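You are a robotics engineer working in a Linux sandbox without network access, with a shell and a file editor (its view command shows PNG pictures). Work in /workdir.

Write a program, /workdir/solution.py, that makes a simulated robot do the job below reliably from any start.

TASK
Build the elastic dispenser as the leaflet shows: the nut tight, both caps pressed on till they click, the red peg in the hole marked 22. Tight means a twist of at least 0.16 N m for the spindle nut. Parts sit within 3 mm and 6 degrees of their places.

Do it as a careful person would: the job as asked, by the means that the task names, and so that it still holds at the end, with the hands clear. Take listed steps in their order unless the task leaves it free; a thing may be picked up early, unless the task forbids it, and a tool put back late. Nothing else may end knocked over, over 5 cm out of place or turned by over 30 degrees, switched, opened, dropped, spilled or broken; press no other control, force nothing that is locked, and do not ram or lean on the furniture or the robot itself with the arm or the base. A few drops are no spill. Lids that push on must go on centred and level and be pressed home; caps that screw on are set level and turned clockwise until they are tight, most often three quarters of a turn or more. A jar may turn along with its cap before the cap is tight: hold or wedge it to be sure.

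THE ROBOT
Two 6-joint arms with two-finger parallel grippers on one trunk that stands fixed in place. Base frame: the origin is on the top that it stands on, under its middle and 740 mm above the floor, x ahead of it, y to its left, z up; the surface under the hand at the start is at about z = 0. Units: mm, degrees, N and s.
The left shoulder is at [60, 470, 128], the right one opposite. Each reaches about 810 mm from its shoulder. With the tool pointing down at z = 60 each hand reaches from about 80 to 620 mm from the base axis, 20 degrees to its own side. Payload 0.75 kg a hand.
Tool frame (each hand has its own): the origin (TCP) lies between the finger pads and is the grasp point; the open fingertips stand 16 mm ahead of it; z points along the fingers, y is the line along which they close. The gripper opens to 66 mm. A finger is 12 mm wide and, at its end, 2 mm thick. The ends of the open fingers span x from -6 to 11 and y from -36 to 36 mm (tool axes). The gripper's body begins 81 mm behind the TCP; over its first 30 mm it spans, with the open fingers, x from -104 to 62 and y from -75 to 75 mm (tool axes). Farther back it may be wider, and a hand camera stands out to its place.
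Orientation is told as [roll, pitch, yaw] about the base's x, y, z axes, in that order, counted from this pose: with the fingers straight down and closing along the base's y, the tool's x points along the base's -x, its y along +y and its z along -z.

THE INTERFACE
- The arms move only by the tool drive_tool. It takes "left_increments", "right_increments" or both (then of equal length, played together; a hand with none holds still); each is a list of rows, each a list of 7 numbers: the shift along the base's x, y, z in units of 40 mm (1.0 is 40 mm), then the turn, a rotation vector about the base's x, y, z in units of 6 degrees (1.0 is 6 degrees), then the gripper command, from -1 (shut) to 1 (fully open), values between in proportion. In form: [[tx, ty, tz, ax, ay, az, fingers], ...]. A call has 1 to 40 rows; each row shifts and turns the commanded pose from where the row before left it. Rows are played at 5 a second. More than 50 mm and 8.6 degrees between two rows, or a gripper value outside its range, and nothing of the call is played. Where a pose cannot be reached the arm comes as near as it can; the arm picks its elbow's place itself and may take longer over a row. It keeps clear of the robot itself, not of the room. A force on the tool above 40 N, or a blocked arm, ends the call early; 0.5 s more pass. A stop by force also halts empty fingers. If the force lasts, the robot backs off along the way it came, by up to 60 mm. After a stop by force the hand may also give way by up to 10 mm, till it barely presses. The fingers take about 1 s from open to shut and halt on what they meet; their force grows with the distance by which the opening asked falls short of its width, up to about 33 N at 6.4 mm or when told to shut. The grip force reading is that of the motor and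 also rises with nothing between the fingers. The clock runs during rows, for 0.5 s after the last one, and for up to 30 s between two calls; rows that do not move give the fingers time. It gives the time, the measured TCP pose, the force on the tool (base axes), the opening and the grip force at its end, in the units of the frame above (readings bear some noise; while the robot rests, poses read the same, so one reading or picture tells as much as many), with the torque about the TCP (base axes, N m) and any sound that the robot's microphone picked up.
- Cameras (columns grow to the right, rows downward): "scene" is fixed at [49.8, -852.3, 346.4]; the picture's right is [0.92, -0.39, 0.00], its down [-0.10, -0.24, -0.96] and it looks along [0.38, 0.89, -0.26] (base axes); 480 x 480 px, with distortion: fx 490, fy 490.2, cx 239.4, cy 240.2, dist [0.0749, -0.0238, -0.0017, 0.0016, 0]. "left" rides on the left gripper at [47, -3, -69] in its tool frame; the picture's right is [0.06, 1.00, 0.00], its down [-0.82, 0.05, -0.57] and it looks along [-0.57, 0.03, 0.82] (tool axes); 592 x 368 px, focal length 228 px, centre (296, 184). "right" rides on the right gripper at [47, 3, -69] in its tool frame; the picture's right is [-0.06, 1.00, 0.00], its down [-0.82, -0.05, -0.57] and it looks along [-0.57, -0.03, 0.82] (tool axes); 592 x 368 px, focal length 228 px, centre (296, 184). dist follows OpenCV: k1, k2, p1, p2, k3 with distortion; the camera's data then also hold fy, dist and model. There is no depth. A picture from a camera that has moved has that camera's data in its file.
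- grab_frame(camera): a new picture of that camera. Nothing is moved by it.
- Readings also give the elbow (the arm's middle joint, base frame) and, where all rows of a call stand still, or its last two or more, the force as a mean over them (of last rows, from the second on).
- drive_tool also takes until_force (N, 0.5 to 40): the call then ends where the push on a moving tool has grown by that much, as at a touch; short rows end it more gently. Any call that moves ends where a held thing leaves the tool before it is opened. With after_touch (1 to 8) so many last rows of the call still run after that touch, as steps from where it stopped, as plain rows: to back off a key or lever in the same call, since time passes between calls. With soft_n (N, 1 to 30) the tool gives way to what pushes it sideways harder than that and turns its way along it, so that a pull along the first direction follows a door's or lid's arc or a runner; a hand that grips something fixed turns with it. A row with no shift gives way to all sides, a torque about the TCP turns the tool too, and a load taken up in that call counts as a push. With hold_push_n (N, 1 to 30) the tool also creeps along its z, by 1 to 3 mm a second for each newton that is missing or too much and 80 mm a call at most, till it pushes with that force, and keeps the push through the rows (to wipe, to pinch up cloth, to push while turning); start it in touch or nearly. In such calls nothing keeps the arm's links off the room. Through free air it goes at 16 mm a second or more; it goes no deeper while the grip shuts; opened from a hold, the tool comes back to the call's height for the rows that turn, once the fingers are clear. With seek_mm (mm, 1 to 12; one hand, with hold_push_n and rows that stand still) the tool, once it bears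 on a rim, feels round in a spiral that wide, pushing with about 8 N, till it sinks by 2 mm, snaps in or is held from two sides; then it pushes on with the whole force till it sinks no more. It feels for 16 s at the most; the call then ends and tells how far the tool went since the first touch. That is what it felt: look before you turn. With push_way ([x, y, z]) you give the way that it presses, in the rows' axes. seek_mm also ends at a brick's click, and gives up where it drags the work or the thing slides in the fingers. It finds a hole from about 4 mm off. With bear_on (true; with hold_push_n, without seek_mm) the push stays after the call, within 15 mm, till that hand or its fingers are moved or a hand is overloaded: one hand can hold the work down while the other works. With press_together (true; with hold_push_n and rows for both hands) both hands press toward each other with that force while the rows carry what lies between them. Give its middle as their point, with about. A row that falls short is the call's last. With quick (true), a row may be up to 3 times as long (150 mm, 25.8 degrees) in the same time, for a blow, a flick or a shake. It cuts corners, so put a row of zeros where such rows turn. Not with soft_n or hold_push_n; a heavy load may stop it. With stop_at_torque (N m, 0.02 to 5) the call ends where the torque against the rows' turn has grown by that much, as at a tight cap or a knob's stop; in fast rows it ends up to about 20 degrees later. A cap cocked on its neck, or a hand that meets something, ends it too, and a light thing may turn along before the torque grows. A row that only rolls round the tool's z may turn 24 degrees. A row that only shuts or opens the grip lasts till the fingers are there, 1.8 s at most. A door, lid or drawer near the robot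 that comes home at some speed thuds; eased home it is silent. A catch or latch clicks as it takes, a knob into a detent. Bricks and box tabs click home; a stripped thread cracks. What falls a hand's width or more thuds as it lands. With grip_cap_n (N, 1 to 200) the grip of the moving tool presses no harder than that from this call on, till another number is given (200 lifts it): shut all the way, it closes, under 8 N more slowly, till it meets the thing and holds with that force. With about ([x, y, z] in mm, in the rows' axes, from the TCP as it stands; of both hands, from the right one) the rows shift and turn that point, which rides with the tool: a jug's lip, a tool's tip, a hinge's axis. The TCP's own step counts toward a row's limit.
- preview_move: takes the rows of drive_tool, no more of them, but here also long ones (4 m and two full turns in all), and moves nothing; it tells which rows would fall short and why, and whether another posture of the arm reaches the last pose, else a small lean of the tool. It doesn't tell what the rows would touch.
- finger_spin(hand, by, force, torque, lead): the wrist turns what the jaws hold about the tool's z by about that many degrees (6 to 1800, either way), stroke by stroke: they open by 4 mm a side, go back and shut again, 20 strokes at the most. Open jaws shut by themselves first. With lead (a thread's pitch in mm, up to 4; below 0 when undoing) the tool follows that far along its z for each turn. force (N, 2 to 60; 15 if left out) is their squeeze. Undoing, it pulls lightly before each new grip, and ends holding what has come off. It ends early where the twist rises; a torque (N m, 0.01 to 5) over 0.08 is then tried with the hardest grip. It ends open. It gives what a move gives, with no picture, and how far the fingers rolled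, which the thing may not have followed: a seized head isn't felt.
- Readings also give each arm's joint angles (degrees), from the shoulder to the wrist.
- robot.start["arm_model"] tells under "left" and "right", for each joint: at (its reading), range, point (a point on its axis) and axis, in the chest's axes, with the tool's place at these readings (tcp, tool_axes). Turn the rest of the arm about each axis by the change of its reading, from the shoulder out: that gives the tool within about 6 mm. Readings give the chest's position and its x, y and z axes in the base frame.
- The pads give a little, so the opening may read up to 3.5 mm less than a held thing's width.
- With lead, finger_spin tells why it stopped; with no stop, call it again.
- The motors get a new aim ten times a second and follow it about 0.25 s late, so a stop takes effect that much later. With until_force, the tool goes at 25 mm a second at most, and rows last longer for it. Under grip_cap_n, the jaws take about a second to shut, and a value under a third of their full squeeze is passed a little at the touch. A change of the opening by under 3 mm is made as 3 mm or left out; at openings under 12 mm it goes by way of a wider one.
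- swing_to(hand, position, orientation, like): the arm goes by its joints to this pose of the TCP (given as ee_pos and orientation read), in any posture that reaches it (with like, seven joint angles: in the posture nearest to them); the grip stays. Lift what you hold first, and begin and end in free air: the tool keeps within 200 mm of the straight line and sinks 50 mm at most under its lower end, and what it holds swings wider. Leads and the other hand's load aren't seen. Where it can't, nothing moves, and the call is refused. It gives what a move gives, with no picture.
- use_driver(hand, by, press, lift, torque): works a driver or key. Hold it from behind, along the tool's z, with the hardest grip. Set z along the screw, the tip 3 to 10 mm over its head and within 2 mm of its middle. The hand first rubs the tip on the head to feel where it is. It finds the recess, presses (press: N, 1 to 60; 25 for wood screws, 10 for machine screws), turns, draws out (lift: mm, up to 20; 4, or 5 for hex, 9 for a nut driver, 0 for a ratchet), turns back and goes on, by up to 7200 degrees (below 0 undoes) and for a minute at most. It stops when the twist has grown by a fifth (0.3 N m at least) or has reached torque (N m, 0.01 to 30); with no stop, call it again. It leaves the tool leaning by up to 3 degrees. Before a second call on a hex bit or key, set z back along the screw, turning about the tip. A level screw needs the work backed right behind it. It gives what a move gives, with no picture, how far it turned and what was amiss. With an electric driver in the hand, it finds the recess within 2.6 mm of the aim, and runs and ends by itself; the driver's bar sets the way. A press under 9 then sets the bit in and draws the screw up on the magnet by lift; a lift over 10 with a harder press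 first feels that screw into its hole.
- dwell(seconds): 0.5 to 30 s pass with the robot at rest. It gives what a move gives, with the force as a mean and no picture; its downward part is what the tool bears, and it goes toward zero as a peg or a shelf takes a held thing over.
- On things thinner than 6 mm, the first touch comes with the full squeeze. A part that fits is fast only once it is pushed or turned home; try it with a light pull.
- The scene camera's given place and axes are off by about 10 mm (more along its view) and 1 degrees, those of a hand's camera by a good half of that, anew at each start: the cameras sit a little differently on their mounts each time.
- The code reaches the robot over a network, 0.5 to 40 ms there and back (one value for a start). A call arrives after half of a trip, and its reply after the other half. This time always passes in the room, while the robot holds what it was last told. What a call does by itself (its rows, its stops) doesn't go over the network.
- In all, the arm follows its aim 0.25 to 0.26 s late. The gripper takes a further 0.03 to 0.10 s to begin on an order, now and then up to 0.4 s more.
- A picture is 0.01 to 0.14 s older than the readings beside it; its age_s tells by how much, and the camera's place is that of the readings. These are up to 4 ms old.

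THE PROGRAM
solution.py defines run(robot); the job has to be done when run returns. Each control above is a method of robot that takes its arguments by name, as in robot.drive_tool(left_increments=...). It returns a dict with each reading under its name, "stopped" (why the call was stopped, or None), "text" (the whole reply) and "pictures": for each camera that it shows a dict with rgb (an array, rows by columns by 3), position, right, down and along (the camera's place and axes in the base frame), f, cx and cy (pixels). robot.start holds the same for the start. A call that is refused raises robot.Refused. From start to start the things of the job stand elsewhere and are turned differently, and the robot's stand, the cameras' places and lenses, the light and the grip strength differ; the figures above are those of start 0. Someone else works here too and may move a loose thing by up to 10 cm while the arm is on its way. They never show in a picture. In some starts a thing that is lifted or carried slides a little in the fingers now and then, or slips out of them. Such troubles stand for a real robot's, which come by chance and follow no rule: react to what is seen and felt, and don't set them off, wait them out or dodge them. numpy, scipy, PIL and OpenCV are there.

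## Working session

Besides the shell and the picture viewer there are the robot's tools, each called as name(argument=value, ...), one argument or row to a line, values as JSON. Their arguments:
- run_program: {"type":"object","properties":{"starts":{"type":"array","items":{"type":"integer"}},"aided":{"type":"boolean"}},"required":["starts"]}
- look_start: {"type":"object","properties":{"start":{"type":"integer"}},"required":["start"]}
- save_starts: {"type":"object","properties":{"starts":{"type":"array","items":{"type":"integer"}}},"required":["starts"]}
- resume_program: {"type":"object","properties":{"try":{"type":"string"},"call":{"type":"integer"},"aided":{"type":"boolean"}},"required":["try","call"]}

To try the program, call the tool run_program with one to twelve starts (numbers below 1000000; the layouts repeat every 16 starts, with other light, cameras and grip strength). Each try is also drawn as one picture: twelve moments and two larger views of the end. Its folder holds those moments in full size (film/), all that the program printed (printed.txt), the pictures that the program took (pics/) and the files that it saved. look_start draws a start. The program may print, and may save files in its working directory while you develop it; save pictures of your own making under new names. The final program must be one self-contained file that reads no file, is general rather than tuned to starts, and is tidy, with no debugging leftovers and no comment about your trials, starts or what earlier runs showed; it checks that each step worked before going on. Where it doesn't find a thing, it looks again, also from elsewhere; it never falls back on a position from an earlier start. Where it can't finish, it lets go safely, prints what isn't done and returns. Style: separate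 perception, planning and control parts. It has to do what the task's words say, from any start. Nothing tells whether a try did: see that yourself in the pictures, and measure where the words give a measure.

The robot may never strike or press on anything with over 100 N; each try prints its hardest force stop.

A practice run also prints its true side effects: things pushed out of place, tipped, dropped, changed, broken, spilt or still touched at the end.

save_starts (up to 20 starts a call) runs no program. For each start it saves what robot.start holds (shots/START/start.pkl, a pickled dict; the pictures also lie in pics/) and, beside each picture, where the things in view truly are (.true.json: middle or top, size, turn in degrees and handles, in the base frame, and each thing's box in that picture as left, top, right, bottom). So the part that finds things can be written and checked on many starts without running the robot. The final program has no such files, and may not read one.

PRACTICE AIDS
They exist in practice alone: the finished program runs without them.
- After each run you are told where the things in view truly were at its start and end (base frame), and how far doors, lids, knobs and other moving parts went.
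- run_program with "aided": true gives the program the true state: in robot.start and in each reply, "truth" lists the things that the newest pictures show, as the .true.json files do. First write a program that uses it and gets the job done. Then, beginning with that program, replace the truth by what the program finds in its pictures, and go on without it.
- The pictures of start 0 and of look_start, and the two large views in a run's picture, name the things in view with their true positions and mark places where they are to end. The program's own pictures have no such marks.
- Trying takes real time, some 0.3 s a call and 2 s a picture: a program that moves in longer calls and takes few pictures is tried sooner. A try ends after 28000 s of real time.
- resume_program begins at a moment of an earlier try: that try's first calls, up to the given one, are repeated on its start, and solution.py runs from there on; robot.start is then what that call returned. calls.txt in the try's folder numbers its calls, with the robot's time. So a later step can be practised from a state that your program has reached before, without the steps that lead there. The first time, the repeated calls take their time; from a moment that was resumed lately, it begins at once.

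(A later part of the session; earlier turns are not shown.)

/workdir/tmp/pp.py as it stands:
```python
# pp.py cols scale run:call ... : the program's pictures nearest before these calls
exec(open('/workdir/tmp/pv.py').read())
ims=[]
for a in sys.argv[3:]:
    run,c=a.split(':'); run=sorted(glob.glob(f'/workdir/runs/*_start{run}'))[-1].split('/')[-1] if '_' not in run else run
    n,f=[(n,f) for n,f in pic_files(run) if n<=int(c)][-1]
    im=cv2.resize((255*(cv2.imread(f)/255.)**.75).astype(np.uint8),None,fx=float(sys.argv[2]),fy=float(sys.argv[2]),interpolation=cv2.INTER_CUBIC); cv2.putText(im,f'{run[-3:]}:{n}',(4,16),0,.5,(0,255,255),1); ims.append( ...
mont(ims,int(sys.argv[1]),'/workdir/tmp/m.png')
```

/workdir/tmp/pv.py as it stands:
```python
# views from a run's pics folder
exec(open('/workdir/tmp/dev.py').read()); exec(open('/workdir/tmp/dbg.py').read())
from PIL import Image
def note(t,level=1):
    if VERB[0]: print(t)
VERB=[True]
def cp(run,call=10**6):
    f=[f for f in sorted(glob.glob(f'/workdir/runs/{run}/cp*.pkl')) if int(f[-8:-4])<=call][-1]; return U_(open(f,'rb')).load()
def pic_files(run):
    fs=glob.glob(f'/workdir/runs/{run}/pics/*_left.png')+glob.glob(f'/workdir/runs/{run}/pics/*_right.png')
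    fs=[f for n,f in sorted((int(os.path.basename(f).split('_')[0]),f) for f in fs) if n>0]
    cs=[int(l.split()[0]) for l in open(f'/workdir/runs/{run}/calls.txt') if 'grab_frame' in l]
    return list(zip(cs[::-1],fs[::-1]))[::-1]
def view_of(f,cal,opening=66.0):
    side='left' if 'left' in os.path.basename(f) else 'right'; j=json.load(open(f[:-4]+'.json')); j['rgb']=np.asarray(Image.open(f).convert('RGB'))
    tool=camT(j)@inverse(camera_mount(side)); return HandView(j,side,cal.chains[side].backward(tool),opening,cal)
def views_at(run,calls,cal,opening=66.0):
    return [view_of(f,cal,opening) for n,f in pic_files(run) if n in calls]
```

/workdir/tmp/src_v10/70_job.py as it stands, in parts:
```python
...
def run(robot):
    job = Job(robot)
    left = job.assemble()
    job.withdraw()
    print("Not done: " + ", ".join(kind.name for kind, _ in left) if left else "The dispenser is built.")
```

```bash
cd /workdir && cp solution.py tmp/final_v10.py && ls runs/043_start412 && sed -n '1,3p;400,404p' runs/043_start412/calls.txt | cut -c1-400; grep -ci "snap\|click" runs/043_start4*/calls.txt; ls runs/043_start412/pics | tail -4; ls runs/043_start412/film
```

```text
calls.txt
film
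film.png
pics
printed.txt
solution.py
1 4.0 s drive_tool
2 5.8 s drive_tool
3 5.8 s grab_frame
400 874.0 s drive_tool
401 878.0 s drive_tool
402 879.1 s drive_tool
403 879.1 s grab_frame
404 880.5 s drive_tool
runs/043_start400/calls.txt:0
runs/043_start401/calls.txt:0
runs/043_start402/calls.txt:0
runs/043_start403/calls.txt:0
runs/043_start404/calls.txt:0
runs/043_start405/calls.txt:0
runs/043_start406/calls.txt:0
runs/043_start407/calls.txt:0
runs/043_start408/calls.txt:0
runs/043_start410/calls.txt:0
runs/043_start411/calls.txt:0
runs/043_start412/calls.txt:0
988_right.json
988_right.png
990_right.json
990_right.png
00_0s.png
01_55s.png
02_109s.png
03_200s.png
04_291s.png
05_430s.png
06_600s.png
07_833s.png
08_1137s.png
09_1336s.png
10_1564s.png
11_1742s.png
```

```bash
cd /workdir && cat > tmp/endm.py <<'EOF'
import glob,os,sys,cv2,numpy as np
ims=[]
for d in sorted(glob.glob(f'/workdir/runs/{sys.argv[1]}_*')):
    fs=sorted((int(os.path.basename(f).split('_')[0]),f) for f in glob.glob(d+'/pics/*_left.png')+glob.glob(d+'/pics/*_right.png'))
    im=cv2.imread(fs[-1][1]); im=(255*(im/255.)**.8).astype(np.uint8)[0:230,120:472]
    im=cv2.resize(im,None,fx=1.45,fy=1.45,interpolation=cv2.INTER_CUBIC); cv2.putText(im,d[-3:],(4,18),0,.6,(0,0,255),2); ims.append(im)
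while len(ims)%3: ims.append(0*ims[0])
cv2.imwrite('/workdir/tmp/m.png',np.vstack([np.hstack(ims[i:i+3]) for i in range(0,len(ims),3)]))
EOF
python tmp/endm.py 043
```

```text
(no output)
```

View /workdir/tmp/m.png

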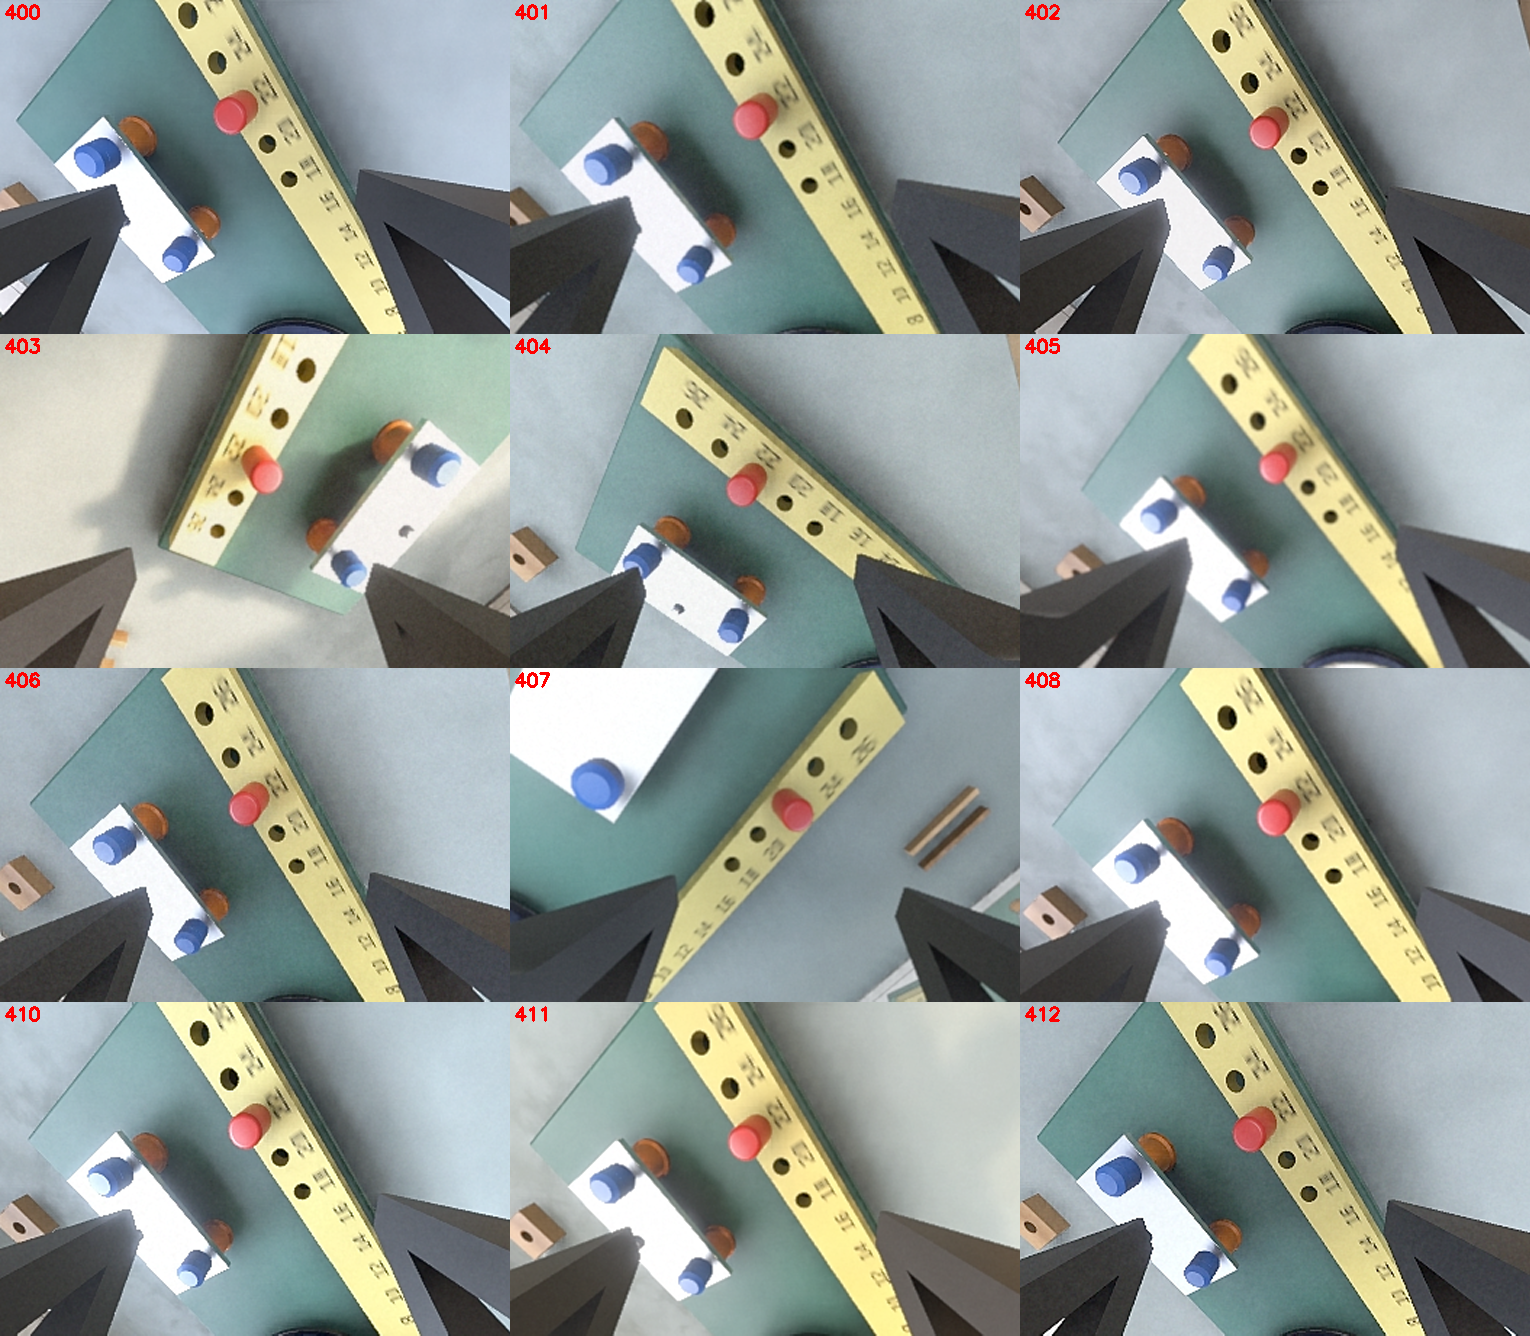

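```bash
cd /workdir && export OMP_NUM_THREADS=1 OPENBLAS_NUM_THREADS=1 && grep grab runs/043_start412/calls.txt | sed -n 24,42p | tr '\n' ';'; echo; python - <<'EOF'
import subprocess
cs=[int(l.split()[0]) for l in open('/workdir/runs/043_start412/calls.txt') if 'grab' in l][24:36]
subprocess.run(['python','tmp/pp.py','3','0.85']+[f'043_start412:{c}' for c in cs])
EOF
```

```text
50 166.3 s grab_frame;52 199.9 s grab_frame;54 202.1 s grab_frame;57 211.4 s grab_frame;66 228.3 s grab_frame;69 232.7 s grab_frame;72 237.0 s grab_frame;75 241.5 s grab_frame;78 248.6 s grab_frame;92 272.9 s grab_frame;94 276.1 s grab_frame;96 278.3 s grab_frame;98 280.3 s grab_frame;100 283.9 s grab_frame;102 286.1 s grab_frame;105 295.0 s grab_frame;107 298.0 s grab_frame;109 300.2 s grab_frame;111 302.4 s grab_frame;
```

View /workdir/tmp/m.png

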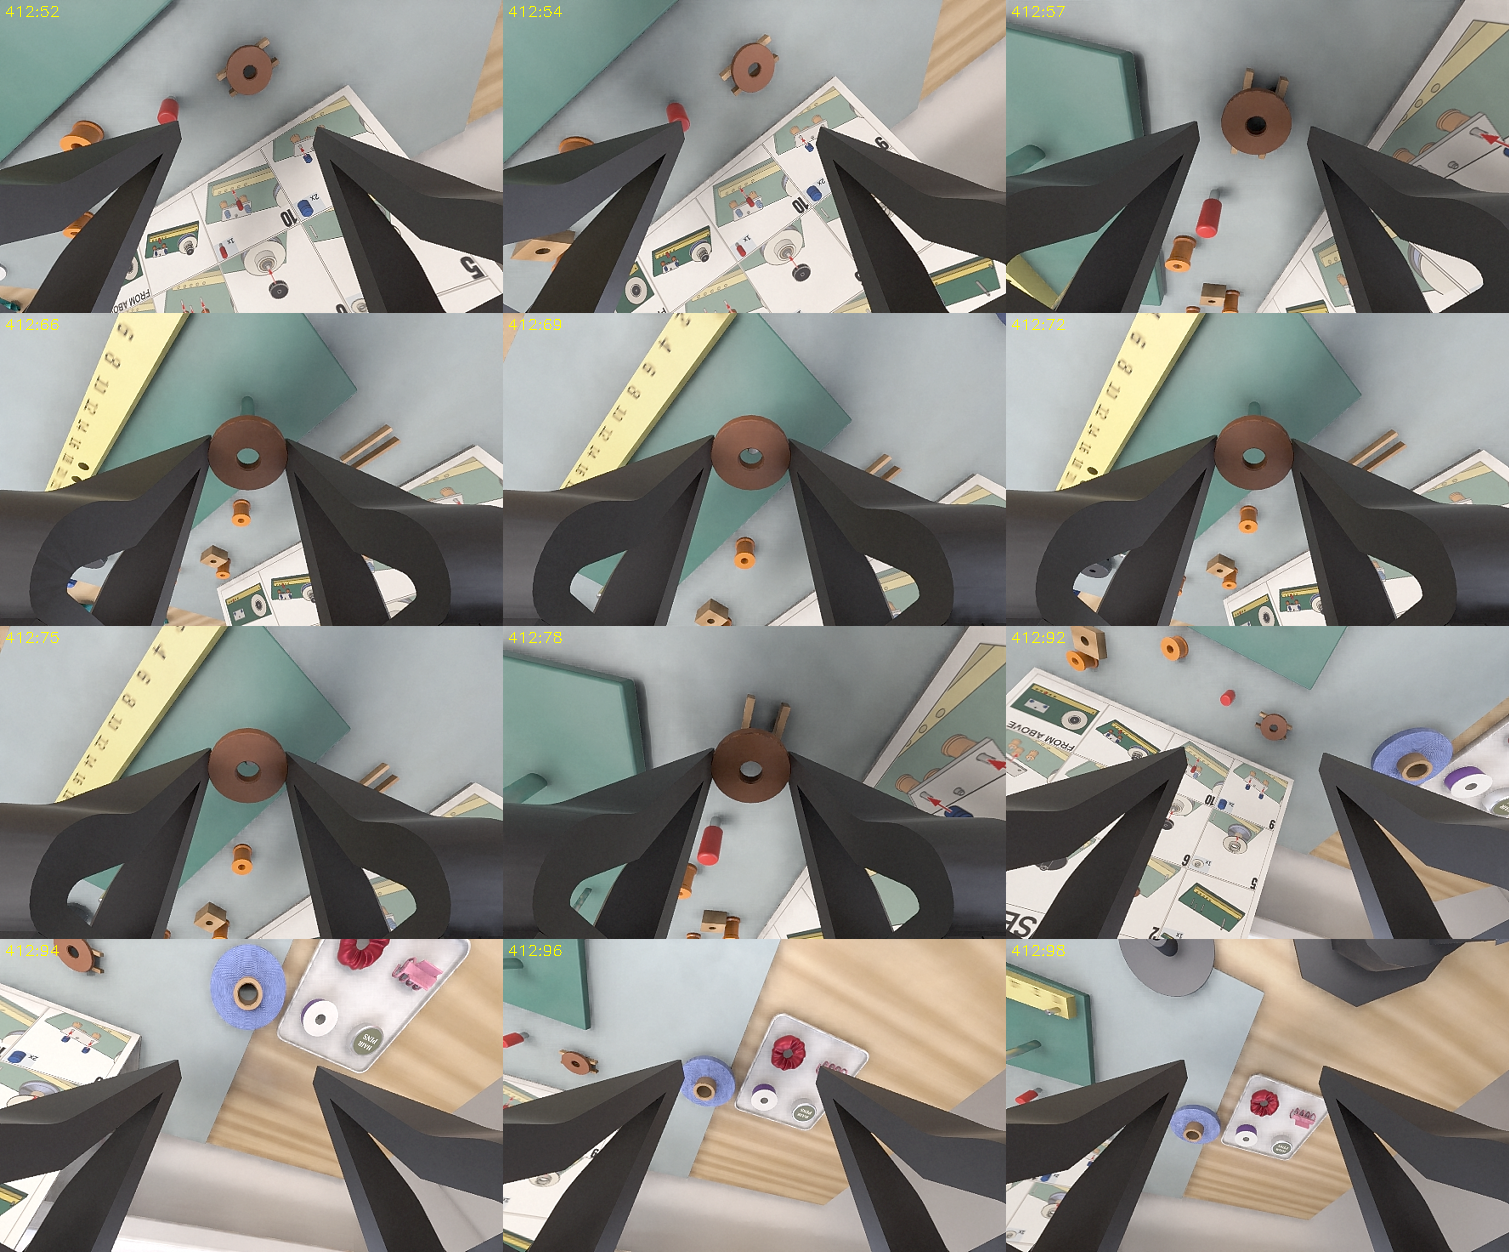

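```bash
cd /workdir && cat > tmp/rollm.py <<'EOF'
# for each run: the picture with most orange pixels near three blobs, late in the run (rollers on their pins)
import glob,os,sys,cv2,numpy as np
ims=[]
for r in sys.argv[1:]:
    d=sorted(glob.glob(f'/workdir/runs/*_start{r}'))[-1]
    fs=[f for n,f in sorted((int(os.path.basename(f).split('_')[0]),f) for f in glob.glob(d+'/pics/*_left.png')+glob.glob(d+'/pics/*_right.png'))][-75:]
    best=None
    for f in fs:
        im=cv2.imread(f); h=cv2.cvtColor(im,cv2.COLOR_BGR2HSV)
        o=((h[...,0]>6)&(h[...,0]<20)&(h[...,1]>135)&(h[...,2]>70)).astype(np.uint8); g=cv2.dilate(((h[...,0]>45)&(h[...,0]<95)&(h[...,1]>45)).astype(np.uint8),np.ones((25,25)))
        n,l,s,c=cv2.connectedComponentsWithStats(o*g); a=np.sort(s[1:,4])[::-1]
        if len(a)>=3 and a[2]>120: best=f
    im=cv2.imread(best); im=(255*(im/255.)**.8).astype(np.uint8); cv2.putText(im,r+' '+os.path.basename(best),(4,18),0,.6,(0,0,255),2); ims.append(im)
while len(ims)%2: ims.append(0*ims[0])
cv2.imwrite('/workdir/tmp/m.png',np.vstack([np.hstack(ims[i:i+2]) for i in range(0,len(ims),2)]))
EOF
python tmp/rollm.py 403 404 407 411
```

```text
(no output)
```

View /workdir/tmp/m.png

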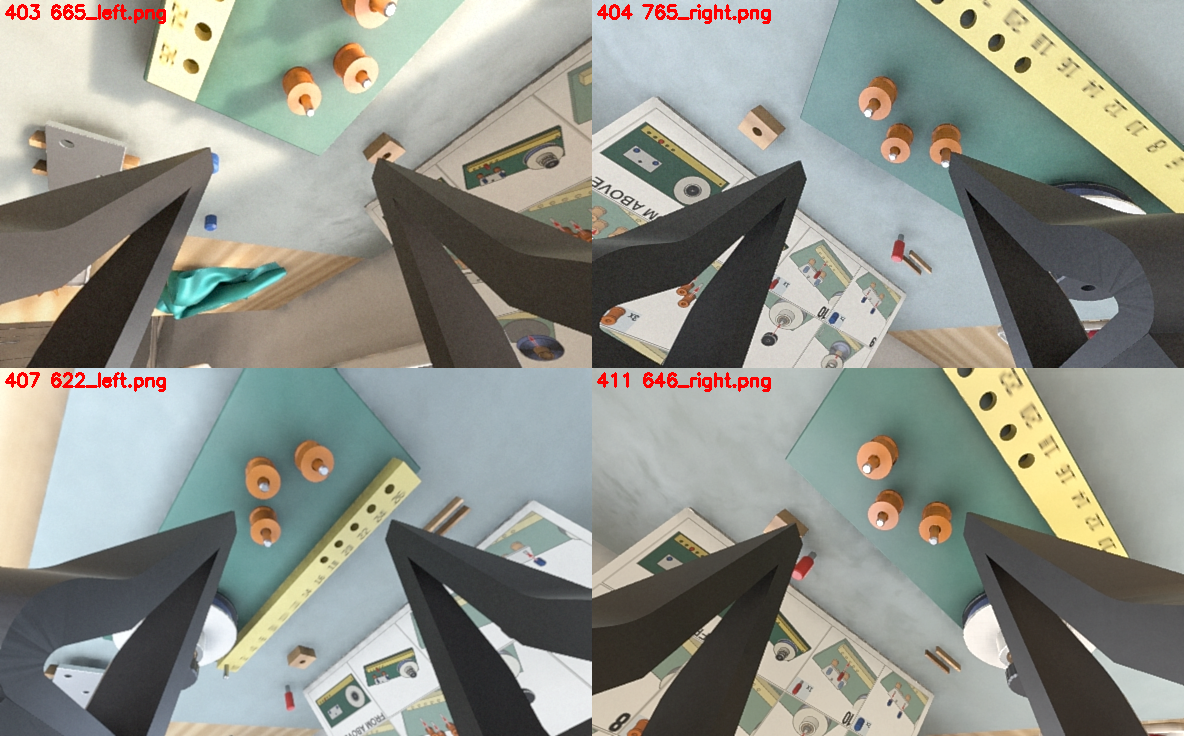

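run_program(
  starts=[409,413,414,415,5004,5005,5006,5007,77012,77015],
)

```text
start 409: the program ran to its end; ended at 1587 s after 855 calls; force stops 0; side effects: none; picture: runs/044_start409/film.png
truly, at the start (base frame, mm): dispenser base middle [352.0, 53.0, 49.0], turned -86.0 degrees; brake washer middle [499.0, 154.0, 23.0], turned -91.0 degrees; reel turntable middle [180.0, 239.0, 30.0], turned 82.0 degrees; elastic roll middle [382.0, 317.0, 29.0], turned -24.0 degrees; reel cover middle [456.0, -335.0, 22.0], turned 108.0 degrees; guide roller middle [529.0, 80.0, 24.0], turned -172.0 degrees; guide roller middle [496.0, 42.0, 24.0], turned -91.0 degrees; guide roller middle [472.0, -51.0, 24.0], turned 124.0 degrees; bridge plate middle [255.0, -232.0, 27.0], turned -91.0 degrees; length peg middle [519.0, -160.0, 30.0], turned 47.0 degrees; spindle nut middle [348.0, -179.0, 20.0], turned -91.0 degrees; pin cap middle [308.0, -337.0, 21.0], turned -42.0 degrees; pin cap middle [348.0, -319.0, 21.0], turned -14.0 degrees; dispenser kit board middle [482.0, 19.0, 14.0], turned -91.0 degrees; teal scrunchie middle [235.0, -408.0, 14.0], its own corners [[222.0, -383.0, 15.0], [211.0, -425.0, 13.0], [255.0, -428.0, 13.0], [248.0, -382.0, 14.0]], 71% lying open; red scrunchie middle [360.0, 464.0, 14.0], its own corners [[337.0, 480.0, 14.0], [340.0, 444.0, 13.0], [384.0, 446.0, 13.0], [383.0, 480.0, 14.0]], 71% lying open
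truly, at the end (base frame, mm): dispenser base middle [348.0, 55.0, 49.0], turned -85.0 degrees; reel turntable middle [358.0, 146.0, 52.0], turned 47.0 degrees; elastic roll middle [357.0, 146.0, 53.0], turned -38.0 degrees; reel cover middle [357.0, 147.0, 59.0], turned 114.0 degrees; guide roller middle [370.0, -48.0, 38.0], turned 89.0 degrees; guide roller middle [364.0, 11.0, 38.0], turned 175.0 degrees; bridge plate middle [378.0, -18.0, 53.0], turned -84.0 degrees; length peg middle [304.0, -34.0, 45.0], turned 93.0 degrees; spindle nut middle [357.0, 146.0, 83.0], turned -92.0 degrees; pin cap middle [370.0, -48.0, 65.0], turned -16.0 degrees; pin cap middle [364.0, 11.0, 65.0], turned 12.0 degrees; teal scrunchie middle [235.0, -408.0, 14.0], its own corners [[222.0, -383.0, 15.0], [211.0, -425.0, 13.0], [255.0, -428.0, 13.0], [248.0, -382.0, 14.0]], 71% lying open; small dish middle [235.0, -450.0, 5.0], turned -90.0 degrees; brown hair claw middle [235.0, -492.0, 19.0], turned -82.0 degrees; red scrunchie middle [360.0, 464.0, 14.0], its own corners [[337.0, 480.0, 14.0], [340.0, 444.0, 13.0], [384.0, 446.0, 13.0], [383.0, 480.0, 14.0]], 71% lying open; pink hair claw middle [360.0, 546.0, 19.0], turned -90.0 degrees
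guide roller: the guide roller is not where it was
The dispenser is built.

start 413: the program ran to its end; ended at 1412 s after 781 calls; force stops 0; side effects: none; picture: runs/044_start413/film.png
truly, at the start (base frame, mm): dispenser base middle [360.0, -20.0, 49.0], turned -90.0 degrees; brake washer middle [500.0, 115.0, 23.0], turned -90.0 degrees; reel turntable middle [248.0, 246.0, 33.0], turned 145.0 degrees; elastic roll middle [443.0, 326.0, 29.0], turned 91.0 degrees; reel cover middle [527.0, -336.0, 22.0], turned 83.0 degrees; guide roller middle [490.0, -75.0, 24.0], turned 130.0 degrees; guide roller middle [481.0, -25.0, 24.0], turned 5.0 degrees; guide roller middle [536.0, 47.0, 24.0], turned -19.0 degrees; bridge plate middle [263.0, -275.0, 27.0], turned -90.0 degrees; length peg middle [449.0, -225.0, 30.0], turned -43.0 degrees; spindle nut middle [343.0, -226.0, 20.0], turned -90.0 degrees; pin cap middle [336.0, -287.0, 21.0], turned 115.0 degrees; pin cap middle [322.0, -321.0, 21.0], turned -38.0 degrees; dispenser kit board middle [485.0, -20.0, 14.0], turned -90.0 degrees; teal scrunchie middle [235.0, -458.0, 14.0], its own corners [[222.0, -433.0, 15.0], [211.0, -475.0, 13.0], [255.0, -478.0, 13.0], [248.0, -432.0, 14.0]], 71% lying open; dispenser leaflet middle [669.0, -20.0, 145.0], turned -90.0 degrees
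truly, at the end (base frame, mm): dispenser base middle [355.0, -17.0, 49.0], turned -88.0 degrees; reel turntable middle [370.0, 73.0, 52.0], turned 148.0 degrees; elastic roll middle [370.0, 73.0, 53.0], turned 62.0 degrees; reel cover middle [369.0, 73.0, 59.0], turned 174.0 degrees; guide roller middle [392.0, -91.0, 38.0], turned -179.0 degrees; guide roller middle [369.0, -62.0, 38.0], turned 55.0 degrees; guide roller middle [371.0, -122.0, 38.0], turned -98.0 degrees; bridge plate middle [380.0, -92.0, 53.0], turned -88.0 degrees; length peg middle [306.0, -104.0, 45.0], turned -12.0 degrees; spindle nut middle [370.0, 73.0, 83.0], turned -132.0 degrees; pin cap middle [369.0, -62.0, 65.0], turned 135.0 degrees; pin cap middle [371.0, -122.0, 66.0], turned -16.0 degrees; teal scrunchie middle [235.0, -458.0, 14.0], its own corners [[222.0, -433.0, 15.0], [211.0, -475.0, 13.0], [255.0, -478.0, 13.0], [248.0, -432.0, 14.0]], 71% lying open; small dish middle [235.0, -500.0, 5.0], turned -90.0 degrees; brown hair claw middle [235.0, -542.0, 19.0], turned -82.0 degrees; red scrunchie middle [360.0, 414.0, 14.0], its own corners [[337.0, 430.0, 14.0], [340.0, 394.0, 13.0], [384.0, 396.0, 13.0], [383.0, 430.0, 14.0]], 71% lying open
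The dispenser is built.

start 414: the program ran to its end; ended at 1666 s after 920 calls; force stops 0; side effects: none; picture: runs/044_start414/film.png
truly, at the start (base frame, mm): dispenser base middle [360.0, 30.0, 49.0], turned -90.0 degrees; brake washer middle [500.0, 165.0, 23.0], turned -90.0 degrees; reel turntable middle [249.0, 367.0, 33.0], turned -122.0 degrees; elastic roll middle [399.0, 306.0, 29.0], turned 14.0 degrees; reel cover middle [439.0, -287.0, 22.0], turned 172.0 degrees; guide roller middle [500.0, 95.0, 24.0], turned -90.0 degrees; guide roller middle [483.0, 20.0, 24.0], turned 92.0 degrees; guide roller middle [508.0, -46.0, 24.0], turned 12.0 degrees; bridge plate middle [263.0, -225.0, 27.0], turned -90.0 degrees; length peg middle [460.0, -149.0, 30.0], turned -12.0 degrees; spindle nut middle [355.0, -170.0, 20.0], turned -90.0 degrees; pin cap middle [309.0, -266.0, 21.0], turned -109.0 degrees; pin cap middle [345.0, -266.0, 21.0], turned 43.0 degrees; dispenser kit board middle [485.0, 30.0, 14.0], turned -90.0 degrees; teal scrunchie middle [235.0, -408.0, 14.0], its own corners [[223.0, -383.0, 15.0], [211.0, -425.0, 13.0], [255.0, -428.0, 13.0], [248.0, -382.0, 14.0]], 71% lying open; dispenser leaflet middle [669.0, 30.0, 145.0], turned -90.0 degrees
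truly, at the end (base frame, mm): dispenser base middle [360.0, 30.0, 49.0], turned -90.0 degrees; reel turntable middle [377.0, 120.0, 52.0], turned 159.0 degrees; elastic roll middle [377.0, 120.0, 53.0], turned -5.0 degrees; reel cover middle [377.0, 120.0, 59.0], turned 165.0 degrees; guide roller middle [372.0, -75.0, 38.0], turned -106.0 degrees; guide roller middle [372.0, -15.0, 38.0], turned 84.0 degrees; guide roller middle [394.0, -45.0, 38.0], turned 34.0 degrees; bridge plate middle [383.0, -44.0, 53.0], turned -90.0 degrees; length peg middle [307.0, -55.0, 45.0], turned 9.0 degrees; spindle nut middle [377.0, 120.0, 83.0], turned -92.0 degrees; pin cap middle [372.0, -75.0, 65.0], turned -62.0 degrees; pin cap middle [372.0, -15.0, 65.0], turned 63.0 degrees; teal scrunchie middle [235.0, -408.0, 14.0], its own corners [[223.0, -383.0, 15.0], [211.0, -425.0, 13.0], [255.0, -428.0, 13.0], [248.0, -382.0, 14.0]], 71% lying open; brown hair claw middle [235.0, -492.0, 19.0], turned -82.0 degrees; small dish middle [235.0, -450.0, 5.0], turned -90.0 degrees; red scrunchie middle [360.0, 464.0, 14.0], its own corners [[337.0, 480.0, 14.0], [340.0, 444.0, 13.0], [384.0, 447.0, 13.0], [383.0, 480.0, 14.0]], 71% lying open
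bridge plate: the right arm was stopped: stopped in row 6 (right hand): the held thing left the tool; the commanded pose is now the measured one
The dispenser is built.

start 415: the program ran to its end; ended at 1522 s after 804 calls; force stops 0; side effects: none; picture: runs/044_start415/film.png
truly, at the start (base frame, mm): dispenser base middle [356.0, -30.0, 49.0], turned -91.0 degrees; brake washer middle [499.0, 102.0, 23.0], turned -91.0 degrees; reel turntable middle [279.0, 270.0, 33.0], turned -79.0 degrees; elastic roll middle [416.0, 261.0, 29.0], turned -80.0 degrees; reel cover middle [431.0, -320.0, 22.0], turned 91.0 degrees; guide roller middle [413.0, 147.0, 24.0], turned 89.0 degrees; guide roller middle [401.0, -225.0, 24.0], turned -26.0 degrees; guide roller middle [522.0, -126.0, 24.0], turned -7.0 degrees; bridge plate middle [253.0, -282.0, 27.0], turned -91.0 degrees; length peg middle [494.0, -233.0, 30.0], turned 17.0 degrees; spindle nut middle [326.0, -279.0, 20.0], turned 33.0 degrees; pin cap middle [315.0, -400.0, 9.0], turned 37.0 degrees; pin cap middle [325.0, -365.0, 21.0], turned -18.0 degrees; dispenser kit board middle [481.0, -32.0, 14.0], turned -91.0 degrees; dispenser leaflet middle [664.0, -37.0, 145.0], turned -91.0 degrees; teal scrunchie middle [235.0, -458.0, 14.0], its own corners [[222.0, -433.0, 15.0], [211.0, -475.0, 13.0], [255.0, -478.0, 13.0], [248.0, -432.0, 14.0]], 71% lying open
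truly, at the end (base frame, mm): dispenser base middle [354.0, -29.0, 49.0], turned -91.0 degrees; reel turntable middle [373.0, 61.0, 52.0], turned -150.0 degrees; elastic roll middle [372.0, 61.0, 53.0], turned -101.0 degrees; reel cover middle [371.0, 60.0, 59.0], turned 180.0 degrees; guide roller middle [365.0, -134.0, 38.0], turned 108.0 degrees; guide roller middle [365.0, -73.0, 38.0], turned 22.0 degrees; guide roller middle [387.0, -104.0, 38.0], turned 6.0 degrees; bridge plate middle [376.0, -104.0, 53.0], turned -91.0 degrees; length peg middle [300.0, -113.0, 45.0], turned 52.0 degrees; spindle nut middle [373.0, 61.0, 83.0], turned -14.0 degrees; pin cap middle [365.0, -134.0, 65.0], turned -6.0 degrees; pin cap middle [365.0, -74.0, 65.0], turned 9.0 degrees; teal scrunchie middle [235.0, -458.0, 14.0], its own corners [[222.0, -433.0, 15.0], [211.0, -475.0, 13.0], [255.0, -478.0, 13.0], [248.0, -432.0, 14.0]], 71% lying open; small dish middle [235.0, -500.0, 5.0], turned -90.0 degrees; brown hair claw middle [235.0, -542.0, 19.0], turned -82.0 degrees; red scrunchie middle [360.0, 414.0, 14.0], its own corners [[337.0, 430.0, 14.0], [340.0, 394.0, 13.0], [384.0, 396.0, 13.0], [383.0, 430.0, 14.0]], 71% lying open
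turntable: the turntable is not where it was
The dispenser is built.

start 5004: the program ran to its end; ended at 1482 s after 835 calls; force stops 0; side effects: none; picture: runs/044_start5004/film.png
truly, at the start (base frame, mm): dispenser base middle [360.0, 30.0, 49.0], turned -90.0 degrees; brake washer middle [500.0, 165.0, 23.0], turned -90.0 degrees; reel turntable middle [190.0, 269.0, 32.0], turned -71.0 degrees; elastic roll middle [458.0, 362.0, 29.0], turned 96.0 degrees; reel cover middle [481.0, -298.0, 22.0], turned -49.0 degrees; guide roller middle [461.0, 18.0, 24.0], turned 102.0 degrees; guide roller middle [476.0, -173.0, 24.0], turned 138.0 degrees; guide roller middle [526.0, -99.0, 24.0], turned 85.0 degrees; bridge plate middle [263.0, -225.0, 27.0], turned -90.0 degrees; length peg middle [483.0, 95.0, 30.0], turned -157.0 degrees; spindle nut middle [362.0, -210.0, 20.0], turned 84.0 degrees; pin cap middle [364.0, -351.0, 9.0], turned -7.0 degrees; pin cap middle [332.0, -324.0, 21.0], turned -84.0 degrees; dispenser kit board middle [485.0, 30.0, 14.0], turned -90.0 degrees; teal scrunchie middle [235.0, -408.0, 14.0], its own corners [[222.0, -383.0, 15.0], [211.0, -425.0, 13.0], [255.0, -428.0, 13.0], [248.0, -382.0, 14.0]], 71% lying open; red scrunchie middle [360.0, 464.0, 14.0], its own corners [[337.0, 480.0, 14.0], [340.0, 444.0, 13.0], [384.0, 446.0, 13.0], [383.0, 480.0, 14.0]], 71% lying open
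truly, at the end (base frame, mm): dispenser base middle [360.0, 30.0, 49.0], turned -90.0 degrees; reel turntable middle [378.0, 120.0, 52.0], turned -20.0 degrees; elastic roll middle [377.0, 121.0, 53.0], turned 65.0 degrees; reel cover middle [377.0, 121.0, 59.0], turned -44.0 degrees; guide roller middle [372.0, -15.0, 38.0], turned 71.0 degrees; guide roller middle [372.0, -74.0, 38.0], turned 148.0 degrees; guide roller middle [394.0, -45.0, 38.0], turned 176.0 degrees; bridge plate middle [382.0, -45.0, 53.0], turned -89.0 degrees; length peg middle [307.0, -55.0, 45.0], turned -177.0 degrees; spindle nut middle [377.0, 120.0, 83.0], turned 87.0 degrees; pin cap middle [372.0, -75.0, 65.0], turned -27.0 degrees; pin cap middle [372.0, -15.0, 65.0], turned -54.0 degrees; teal scrunchie middle [235.0, -408.0, 14.0], its own corners [[222.0, -383.0, 15.0], [211.0, -425.0, 13.0], [255.0, -428.0, 13.0], [248.0, -382.0, 14.0]], 71% lying open; brown hair claw middle [235.0, -492.0, 19.0], turned -82.0 degrees; small dish middle [235.0, -450.0, 5.0], turned -90.0 degrees; red scrunchie middle [360.0, 464.0, 14.0], its own corners [[337.0, 480.0, 14.0], [340.0, 444.0, 13.0], [384.0, 446.0, 13.0], [383.0, 480.0, 14.0]], 71% lying open
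The dispenser is built.

start 5005: the program ran to its end; ended at 1462 s after 804 calls; force stops 0; side effects: none; picture: runs/044_start5005/film.png
truly, at the start (base frame, mm): dispenser base middle [360.0, -20.0, 49.0], turned -90.0 degrees; brake washer middle [500.0, 115.0, 23.0], turned -90.0 degrees; reel turntable middle [248.0, 246.0, 33.0], turned 145.0 degrees; elastic roll middle [443.0, 326.0, 29.0], turned 91.0 degrees; reel cover middle [527.0, -336.0, 22.0], turned 83.0 degrees; guide roller middle [490.0, -75.0, 24.0], turned 130.0 degrees; guide roller middle [481.0, -25.0, 24.0], turned 5.0 degrees; guide roller middle [536.0, 47.0, 24.0], turned -19.0 degrees; bridge plate middle [263.0, -275.0, 27.0], turned -90.0 degrees; length peg middle [449.0, -225.0, 30.0], turned -43.0 degrees; spindle nut middle [343.0, -226.0, 20.0], turned -90.0 degrees; pin cap middle [336.0, -287.0, 21.0], turned 115.0 degrees; pin cap middle [322.0, -321.0, 21.0], turned -38.0 degrees; dispenser kit board middle [485.0, -20.0, 14.0], turned -90.0 degrees; teal scrunchie middle [235.0, -458.0, 14.0], its own corners [[223.0, -433.0, 15.0], [211.0, -475.0, 13.0], [255.0, -478.0, 13.0], [248.0, -432.0, 14.0]], 71% lying open; dispenser leaflet middle [669.0, -20.0, 145.0], turned -90.0 degrees
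truly, at the end (base frame, mm): dispenser base middle [358.0, -18.0, 49.0], turned -89.0 degrees; reel turntable middle [375.0, 72.0, 52.0], turned 147.0 degrees; elastic roll middle [374.0, 73.0, 53.0], turned 62.0 degrees; reel cover middle [375.0, 72.0, 59.0], turned 173.0 degrees; guide roller middle [371.0, -63.0, 38.0], turned -46.0 degrees; guide roller middle [372.0, -123.0, 38.0], turned -73.0 degrees; bridge plate middle [382.0, -93.0, 53.0], turned -89.0 degrees; length peg middle [307.0, -103.0, 45.0], turned -13.0 degrees; spindle nut middle [375.0, 72.0, 83.0], turned -113.0 degrees; pin cap middle [371.0, -63.0, 65.0], turned 133.0 degrees; pin cap middle [372.0, -123.0, 65.0], turned -17.0 degrees; teal scrunchie middle [235.0, -458.0, 14.0], its own corners [[223.0, -433.0, 15.0], [211.0, -475.0, 13.0], [255.0, -478.0, 13.0], [248.0, -432.0, 14.0]], 71% lying open; small dish middle [235.0, -500.0, 5.0], turned -90.0 degrees; brown hair claw middle [235.0, -542.0, 19.0], turned -82.0 degrees; red scrunchie middle [360.0, 414.0, 14.0], its own corners [[337.0, 431.0, 14.0], [340.0, 394.0, 13.0], [384.0, 397.0, 13.0], [383.0, 430.0, 14.0]], 71% lying open; pink hair claw middle [360.0, 496.0, 19.0], turned -90.0 degrees
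The dispenser is built.

start 5006: the program ran to its end; ended at 1469 s after 799 calls; force stops 0; side effects: none; picture: runs/044_start5006/film.png
truly, at the start (base frame, mm): dispenser base middle [360.0, 30.0, 49.0], turned -90.0 degrees; brake washer middle [500.0, 165.0, 23.0], turned -90.0 degrees; reel turntable middle [249.0, 367.0, 33.0], turned -122.0 degrees; elastic roll middle [399.0, 306.0, 29.0], turned 14.0 degrees; reel cover middle [439.0, -287.0, 22.0], turned 172.0 degrees; guide roller middle [500.0, 95.0, 24.0], turned -90.0 degrees; guide roller middle [483.0, 20.0, 24.0], turned 92.0 degrees; guide roller middle [508.0, -46.0, 24.0], turned 12.0 degrees; bridge plate middle [263.0, -225.0, 27.0], turned -90.0 degrees; length peg middle [460.0, -149.0, 30.0], turned -12.0 degrees; spindle nut middle [355.0, -170.0, 20.0], turned -90.0 degrees; pin cap middle [309.0, -266.0, 21.0], turned -109.0 degrees; pin cap middle [345.0, -266.0, 21.0], turned 43.0 degrees; dispenser kit board middle [485.0, 30.0, 14.0], turned -90.0 degrees; dispenser leaflet middle [669.0, 30.0, 145.0], turned -90.0 degrees; teal scrunchie middle [235.0, -408.0, 14.0], its own corners [[223.0, -383.0, 15.0], [211.0, -425.0, 13.0], [255.0, -428.0, 13.0], [248.0, -382.0, 14.0]], 71% lying open
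truly, at the end (base frame, mm): dispenser base middle [359.0, 31.0, 49.0], turned -89.0 degrees; reel turntable middle [376.0, 122.0, 52.0], turned 139.0 degrees; elastic roll middle [375.0, 121.0, 53.0], turned -76.0 degrees; reel cover middle [376.0, 121.0, 59.0], turned 162.0 degrees; guide roller middle [372.0, -74.0, 38.0], turned -80.0 degrees; guide roller middle [371.0, -14.0, 38.0], turned 84.0 degrees; guide roller middle [394.0, -44.0, 38.0], turned 44.0 degrees; bridge plate middle [382.0, -44.0, 53.0], turned -90.0 degrees; length peg middle [307.0, -54.0, 45.0], turned 9.0 degrees; spindle nut middle [376.0, 121.0, 83.0], turned -94.0 degrees; pin cap middle [372.0, -74.0, 65.0], turned -127.0 degrees; pin cap middle [371.0, -14.0, 65.0], turned 55.0 degrees; teal scrunchie middle [235.0, -408.0, 14.0], its own corners [[223.0, -383.0, 15.0], [211.0, -425.0, 13.0], [255.0, -428.0, 13.0], [248.0, -382.0, 14.0]], 71% lying open; brown hair claw middle [235.0, -492.0, 19.0], turned -82.0 degrees; small dish middle [235.0, -450.0, 5.0], turned -90.0 degrees; red scrunchie middle [360.0, 464.0, 14.0], its own corners [[337.0, 480.0, 14.0], [340.0, 444.0, 13.0], [384.0, 447.0, 13.0], [383.0, 480.0, 14.0]], 71% lying open
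The dispenser is built.

start 5007: the program ran to its end; ended at 1496 s after 836 calls; force stops 0; side effects: none; picture: runs/044_start5007/film.png
truly, at the start (base frame, mm): dispenser base middle [356.0, -30.0, 49.0], turned -91.0 degrees; brake washer middle [499.0, 102.0, 23.0], turned -91.0 degrees; reel turntable middle [279.0, 270.0, 33.0], turned -79.0 degrees; elastic roll middle [416.0, 261.0, 29.0], turned -80.0 degrees; reel cover middle [431.0, -320.0, 22.0], turned 91.0 degrees; guide roller middle [412.0, 147.0, 24.0], turned 89.0 degrees; guide roller middle [401.0, -225.0, 24.0], turned -26.0 degrees; guide roller middle [522.0, -126.0, 24.0], turned -7.0 degrees; bridge plate middle [253.0, -282.0, 27.0], turned -91.0 degrees; length peg middle [494.0, -233.0, 30.0], turned 17.0 degrees; spindle nut middle [326.0, -279.0, 20.0], turned 33.0 degrees; pin cap middle [315.0, -400.0, 9.0], turned 37.0 degrees; pin cap middle [325.0, -365.0, 21.0], turned -18.0 degrees; dispenser kit board middle [481.0, -32.0, 14.0], turned -91.0 degrees; dispenser leaflet middle [664.0, -36.0, 145.0], turned -91.0 degrees; teal scrunchie middle [235.0, -458.0, 14.0], its own corners [[223.0, -433.0, 15.0], [211.0, -475.0, 13.0], [255.0, -478.0, 13.0], [248.0, -432.0, 14.0]], 71% lying open
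truly, at the end (base frame, mm): dispenser base middle [353.0, -28.0, 49.0], turned -90.0 degrees; reel turntable middle [370.0, 62.0, 52.0], turned -170.0 degrees; elastic roll middle [371.0, 63.0, 53.0], turned -100.0 degrees; reel cover middle [371.0, 63.0, 59.0], turned -180.0 degrees; guide roller middle [365.0, -133.0, 38.0], turned 118.0 degrees; guide roller middle [365.0, -73.0, 38.0], turned 13.0 degrees; guide roller middle [387.0, -103.0, 38.0], turned 15.0 degrees; bridge plate middle [376.0, -102.0, 53.0], turned -90.0 degrees; length peg middle [300.0, -112.0, 45.0], turned 56.0 degrees; spindle nut middle [371.0, 62.0, 83.0], turned 9.0 degrees; pin cap middle [365.0, -133.0, 65.0], turned -5.0 degrees; pin cap middle [365.0, -73.0, 65.0], turned 14.0 degrees; teal scrunchie middle [235.0, -458.0, 14.0], its own corners [[223.0, -433.0, 15.0], [211.0, -475.0, 13.0], [255.0, -478.0, 13.0], [248.0, -432.0, 14.0]], 71% lying open; small dish middle [235.0, -500.0, 5.0], turned -90.0 degrees; brown hair claw middle [235.0, -542.0, 19.0], turned -82.0 degrees; red scrunchie middle [360.0, 414.0, 14.0], its own corners [[337.0, 430.0, 14.0], [340.0, 394.0, 13.0], [384.0, 397.0, 13.0], [383.0, 430.0, 14.0]], 71% lying open
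The dispenser is built.

start 77012: the program ran to its end; ended at 1845 s after 959 calls; force stops 0; side effects: none; picture: runs/044_start77012/film.png
truly, at the start (base frame, mm): dispenser base middle [336.0, 47.0, 49.0], turned -73.0 degrees; brake washer middle [500.0, 165.0, 23.0], turned -90.0 degrees; reel turntable middle [259.0, 317.0, 33.0], turned -118.0 degrees; elastic roll middle [492.0, 343.0, 29.0], turned 41.0 degrees; reel cover middle [503.0, -275.0, 22.0], turned 143.0 degrees; guide roller middle [432.0, -151.0, 24.0], turned 39.0 degrees; guide roller middle [500.0, 37.0, 24.0], turned -90.0 degrees; guide roller middle [504.0, -132.0, 24.0], turned -173.0 degrees; bridge plate middle [263.0, -225.0, 27.0], turned -90.0 degrees; length peg middle [483.0, 109.0, 30.0], turned -52.0 degrees; spindle nut middle [371.0, -329.0, 20.0], turned 57.0 degrees; pin cap middle [312.0, -360.0, 9.0], turned 146.0 degrees; pin cap middle [362.0, -230.0, 21.0], turned -166.0 degrees; dispenser kit board middle [485.0, 30.0, 14.0], turned -90.0 degrees; red scrunchie middle [360.0, 464.0, 14.0], its own corners [[337.0, 480.0, 14.0], [340.0, 444.0, 13.0], [384.0, 446.0, 13.0], [383.0, 480.0, 14.0]], 71% lying open; ribbon reel middle [450.0, 464.0, 15.0], turned -90.0 degrees
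truly, at the end (base frame, mm): dispenser base middle [336.0, 47.0, 49.0], turned -72.0 degrees; reel turntable middle [326.0, 138.0, 52.0], turned 31.0 degrees; elastic roll middle [325.0, 139.0, 53.0], turned 14.0 degrees; reel cover middle [325.0, 138.0, 59.0], turned 141.0 degrees; guide roller middle [360.0, 8.0, 38.0], turned 6.0 degrees; guide roller middle [391.0, -14.0, 38.0], turned -51.0 degrees; guide roller middle [379.0, -49.0, 38.0], turned 174.0 degrees; bridge plate middle [380.0, -18.0, 53.0], turned -73.0 degrees; length peg middle [311.0, -49.0, 45.0], turned -73.0 degrees; spindle nut middle [326.0, 138.0, 83.0], turned -177.0 degrees; pin cap middle [361.0, 8.0, 65.0], turned -148.0 degrees; teal scrunchie middle [235.0, -408.0, 14.0], its own corners [[222.0, -383.0, 15.0], [211.0, -425.0, 13.0], [255.0, -428.0, 13.0], [248.0, -382.0, 14.0]], 71% lying open; brown hair claw middle [235.0, -492.0, 19.0], turned -82.0 degrees; small dish middle [235.0, -450.0, 5.0], turned -90.0 degrees; red scrunchie middle [360.0, 464.0, 14.0], its own corners [[337.0, 480.0, 14.0], [340.0, 444.0, 13.0], [384.0, 446.0, 13.0], [383.0, 480.0, 14.0]], 71% lying open; order tray middle [405.0, 505.0, 6.0], turned -90.0 degrees
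guide roller: the guide roller is not where it was
pin cap: the pin cap could not be held level
The dispenser is built.

start 77015: the program ran to its end; ended at 1623 s after 876 calls; force stops 0; side effects: none; picture: runs/044_start77015/film.png
truly, at the start (base frame, mm): dispenser base middle [329.0, 16.0, 49.0], turned 91.0 degrees; brake washer middle [480.0, 161.0, 23.0], turned -88.0 degrees; reel turntable middle [233.0, 268.0, 33.0], turned 111.0 degrees; elastic roll middle [382.0, 358.0, 29.0], turned 20.0 degrees; reel cover middle [446.0, -299.0, 22.0], turned -151.0 degrees; guide roller middle [402.0, 213.0, 24.0], turned 45.0 degrees; guide roller middle [485.0, 243.0, 24.0], turned -84.0 degrees; guide roller middle [526.0, -23.0, 24.0], turned 20.0 degrees; bridge plate middle [260.0, -239.0, 27.0], turned -88.0 degrees; length peg middle [533.0, -179.0, 30.0], turned -162.0 degrees; spindle nut middle [350.0, -180.0, 20.0], turned -88.0 degrees; pin cap middle [348.0, -336.0, 21.0], turned -95.0 degrees; pin cap middle [310.0, -315.0, 21.0], turned -131.0 degrees; dispenser kit board middle [471.0, 25.0, 14.0], turned -88.0 degrees; dispenser leaflet middle [654.0, 33.0, 145.0], turned -88.0 degrees; red scrunchie middle [360.0, 464.0, 14.0], its own corners [[337.0, 480.0, 14.0], [340.0, 444.0, 13.0], [384.0, 446.0, 13.0], [383.0, 480.0, 14.0]], 71% lying open
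truly, at the end (base frame, mm): dispenser base middle [329.0, 17.0, 49.0], turned 91.0 degrees; reel turntable middle [312.0, -74.0, 52.0], turned 42.0 degrees; elastic roll middle [312.0, -74.0, 53.0], turned -69.0 degrees; reel cover middle [312.0, -74.0, 59.0], turned -106.0 degrees; guide roller middle [316.0, 62.0, 38.0], turned 25.0 degrees; guide roller middle [293.0, 91.0, 38.0], turned -146.0 degrees; bridge plate middle [304.0, 91.0, 53.0], turned 91.0 degrees; length peg middle [380.0, 102.0, 45.0], turned -171.0 degrees; spindle nut middle [313.0, -74.0, 83.0], turned -72.0 degrees; pin cap middle [315.0, 121.0, 65.0], turned -64.0 degrees; pin cap middle [316.0, 61.0, 65.0], turned -41.0 degrees; teal scrunchie middle [235.0, -408.0, 14.0], its own corners [[222.0, -383.0, 15.0], [211.0, -425.0, 13.0], [255.0, -428.0, 13.0], [248.0, -382.0, 14.0]], 71% lying open; brown hair claw middle [235.0, -492.0, 19.0], turned -82.0 degrees; small dish middle [235.0, -450.0, 5.0], turned -90.0 degrees; red scrunchie middle [360.0, 464.0, 14.0], its own corners [[337.0, 480.0, 14.0], [340.0, 444.0, 13.0], [384.0, 446.0, 13.0], [383.0, 480.0, 14.0]], 71% lying open; order tray middle [405.0, 505.0, 6.0], turned -90.0 degrees
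guide roller: the left arm was stopped: stopped in row 5 (left hand): the held thing left the tool; the commanded pose is now the measured one
The dispenser is built.
```

```bash
cd /workdir && python tmp/rollm.py 409 5005 77015 77012 && cp tmp/m.png tmp/m2.png && python tmp/endm.py 044 && cmp solution.py tmp/final_v10.py && cmp solution.py runs/044_start409/solution.py && echo same; cat runs/04[34]_*/printed.txt | sort | uniq -c
```

```text
same
     22 The dispenser is built.
      1 brake washer: the brake washer could not be held level
      1 bridge plate: the right arm was stopped: stopped in row 6 (right hand): the held thing left the tool; the commanded pose is now the measured one
      4 guide roller: the guide roller is not where it was
      1 guide roller: the left arm was stopped: stopped in row 5 (left hand): the held thing left the tool; the commanded pose is now the measured one
      1 pin cap: the pin cap could not be held level
      1 pin cap: the pin cap is not where it was
      1 pin cap: the right arm was stopped: stopped in row 7 (right hand): the held thing left the tool; the commanded pose is now the measured one
      2 turntable: the turntable is not where it was
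```

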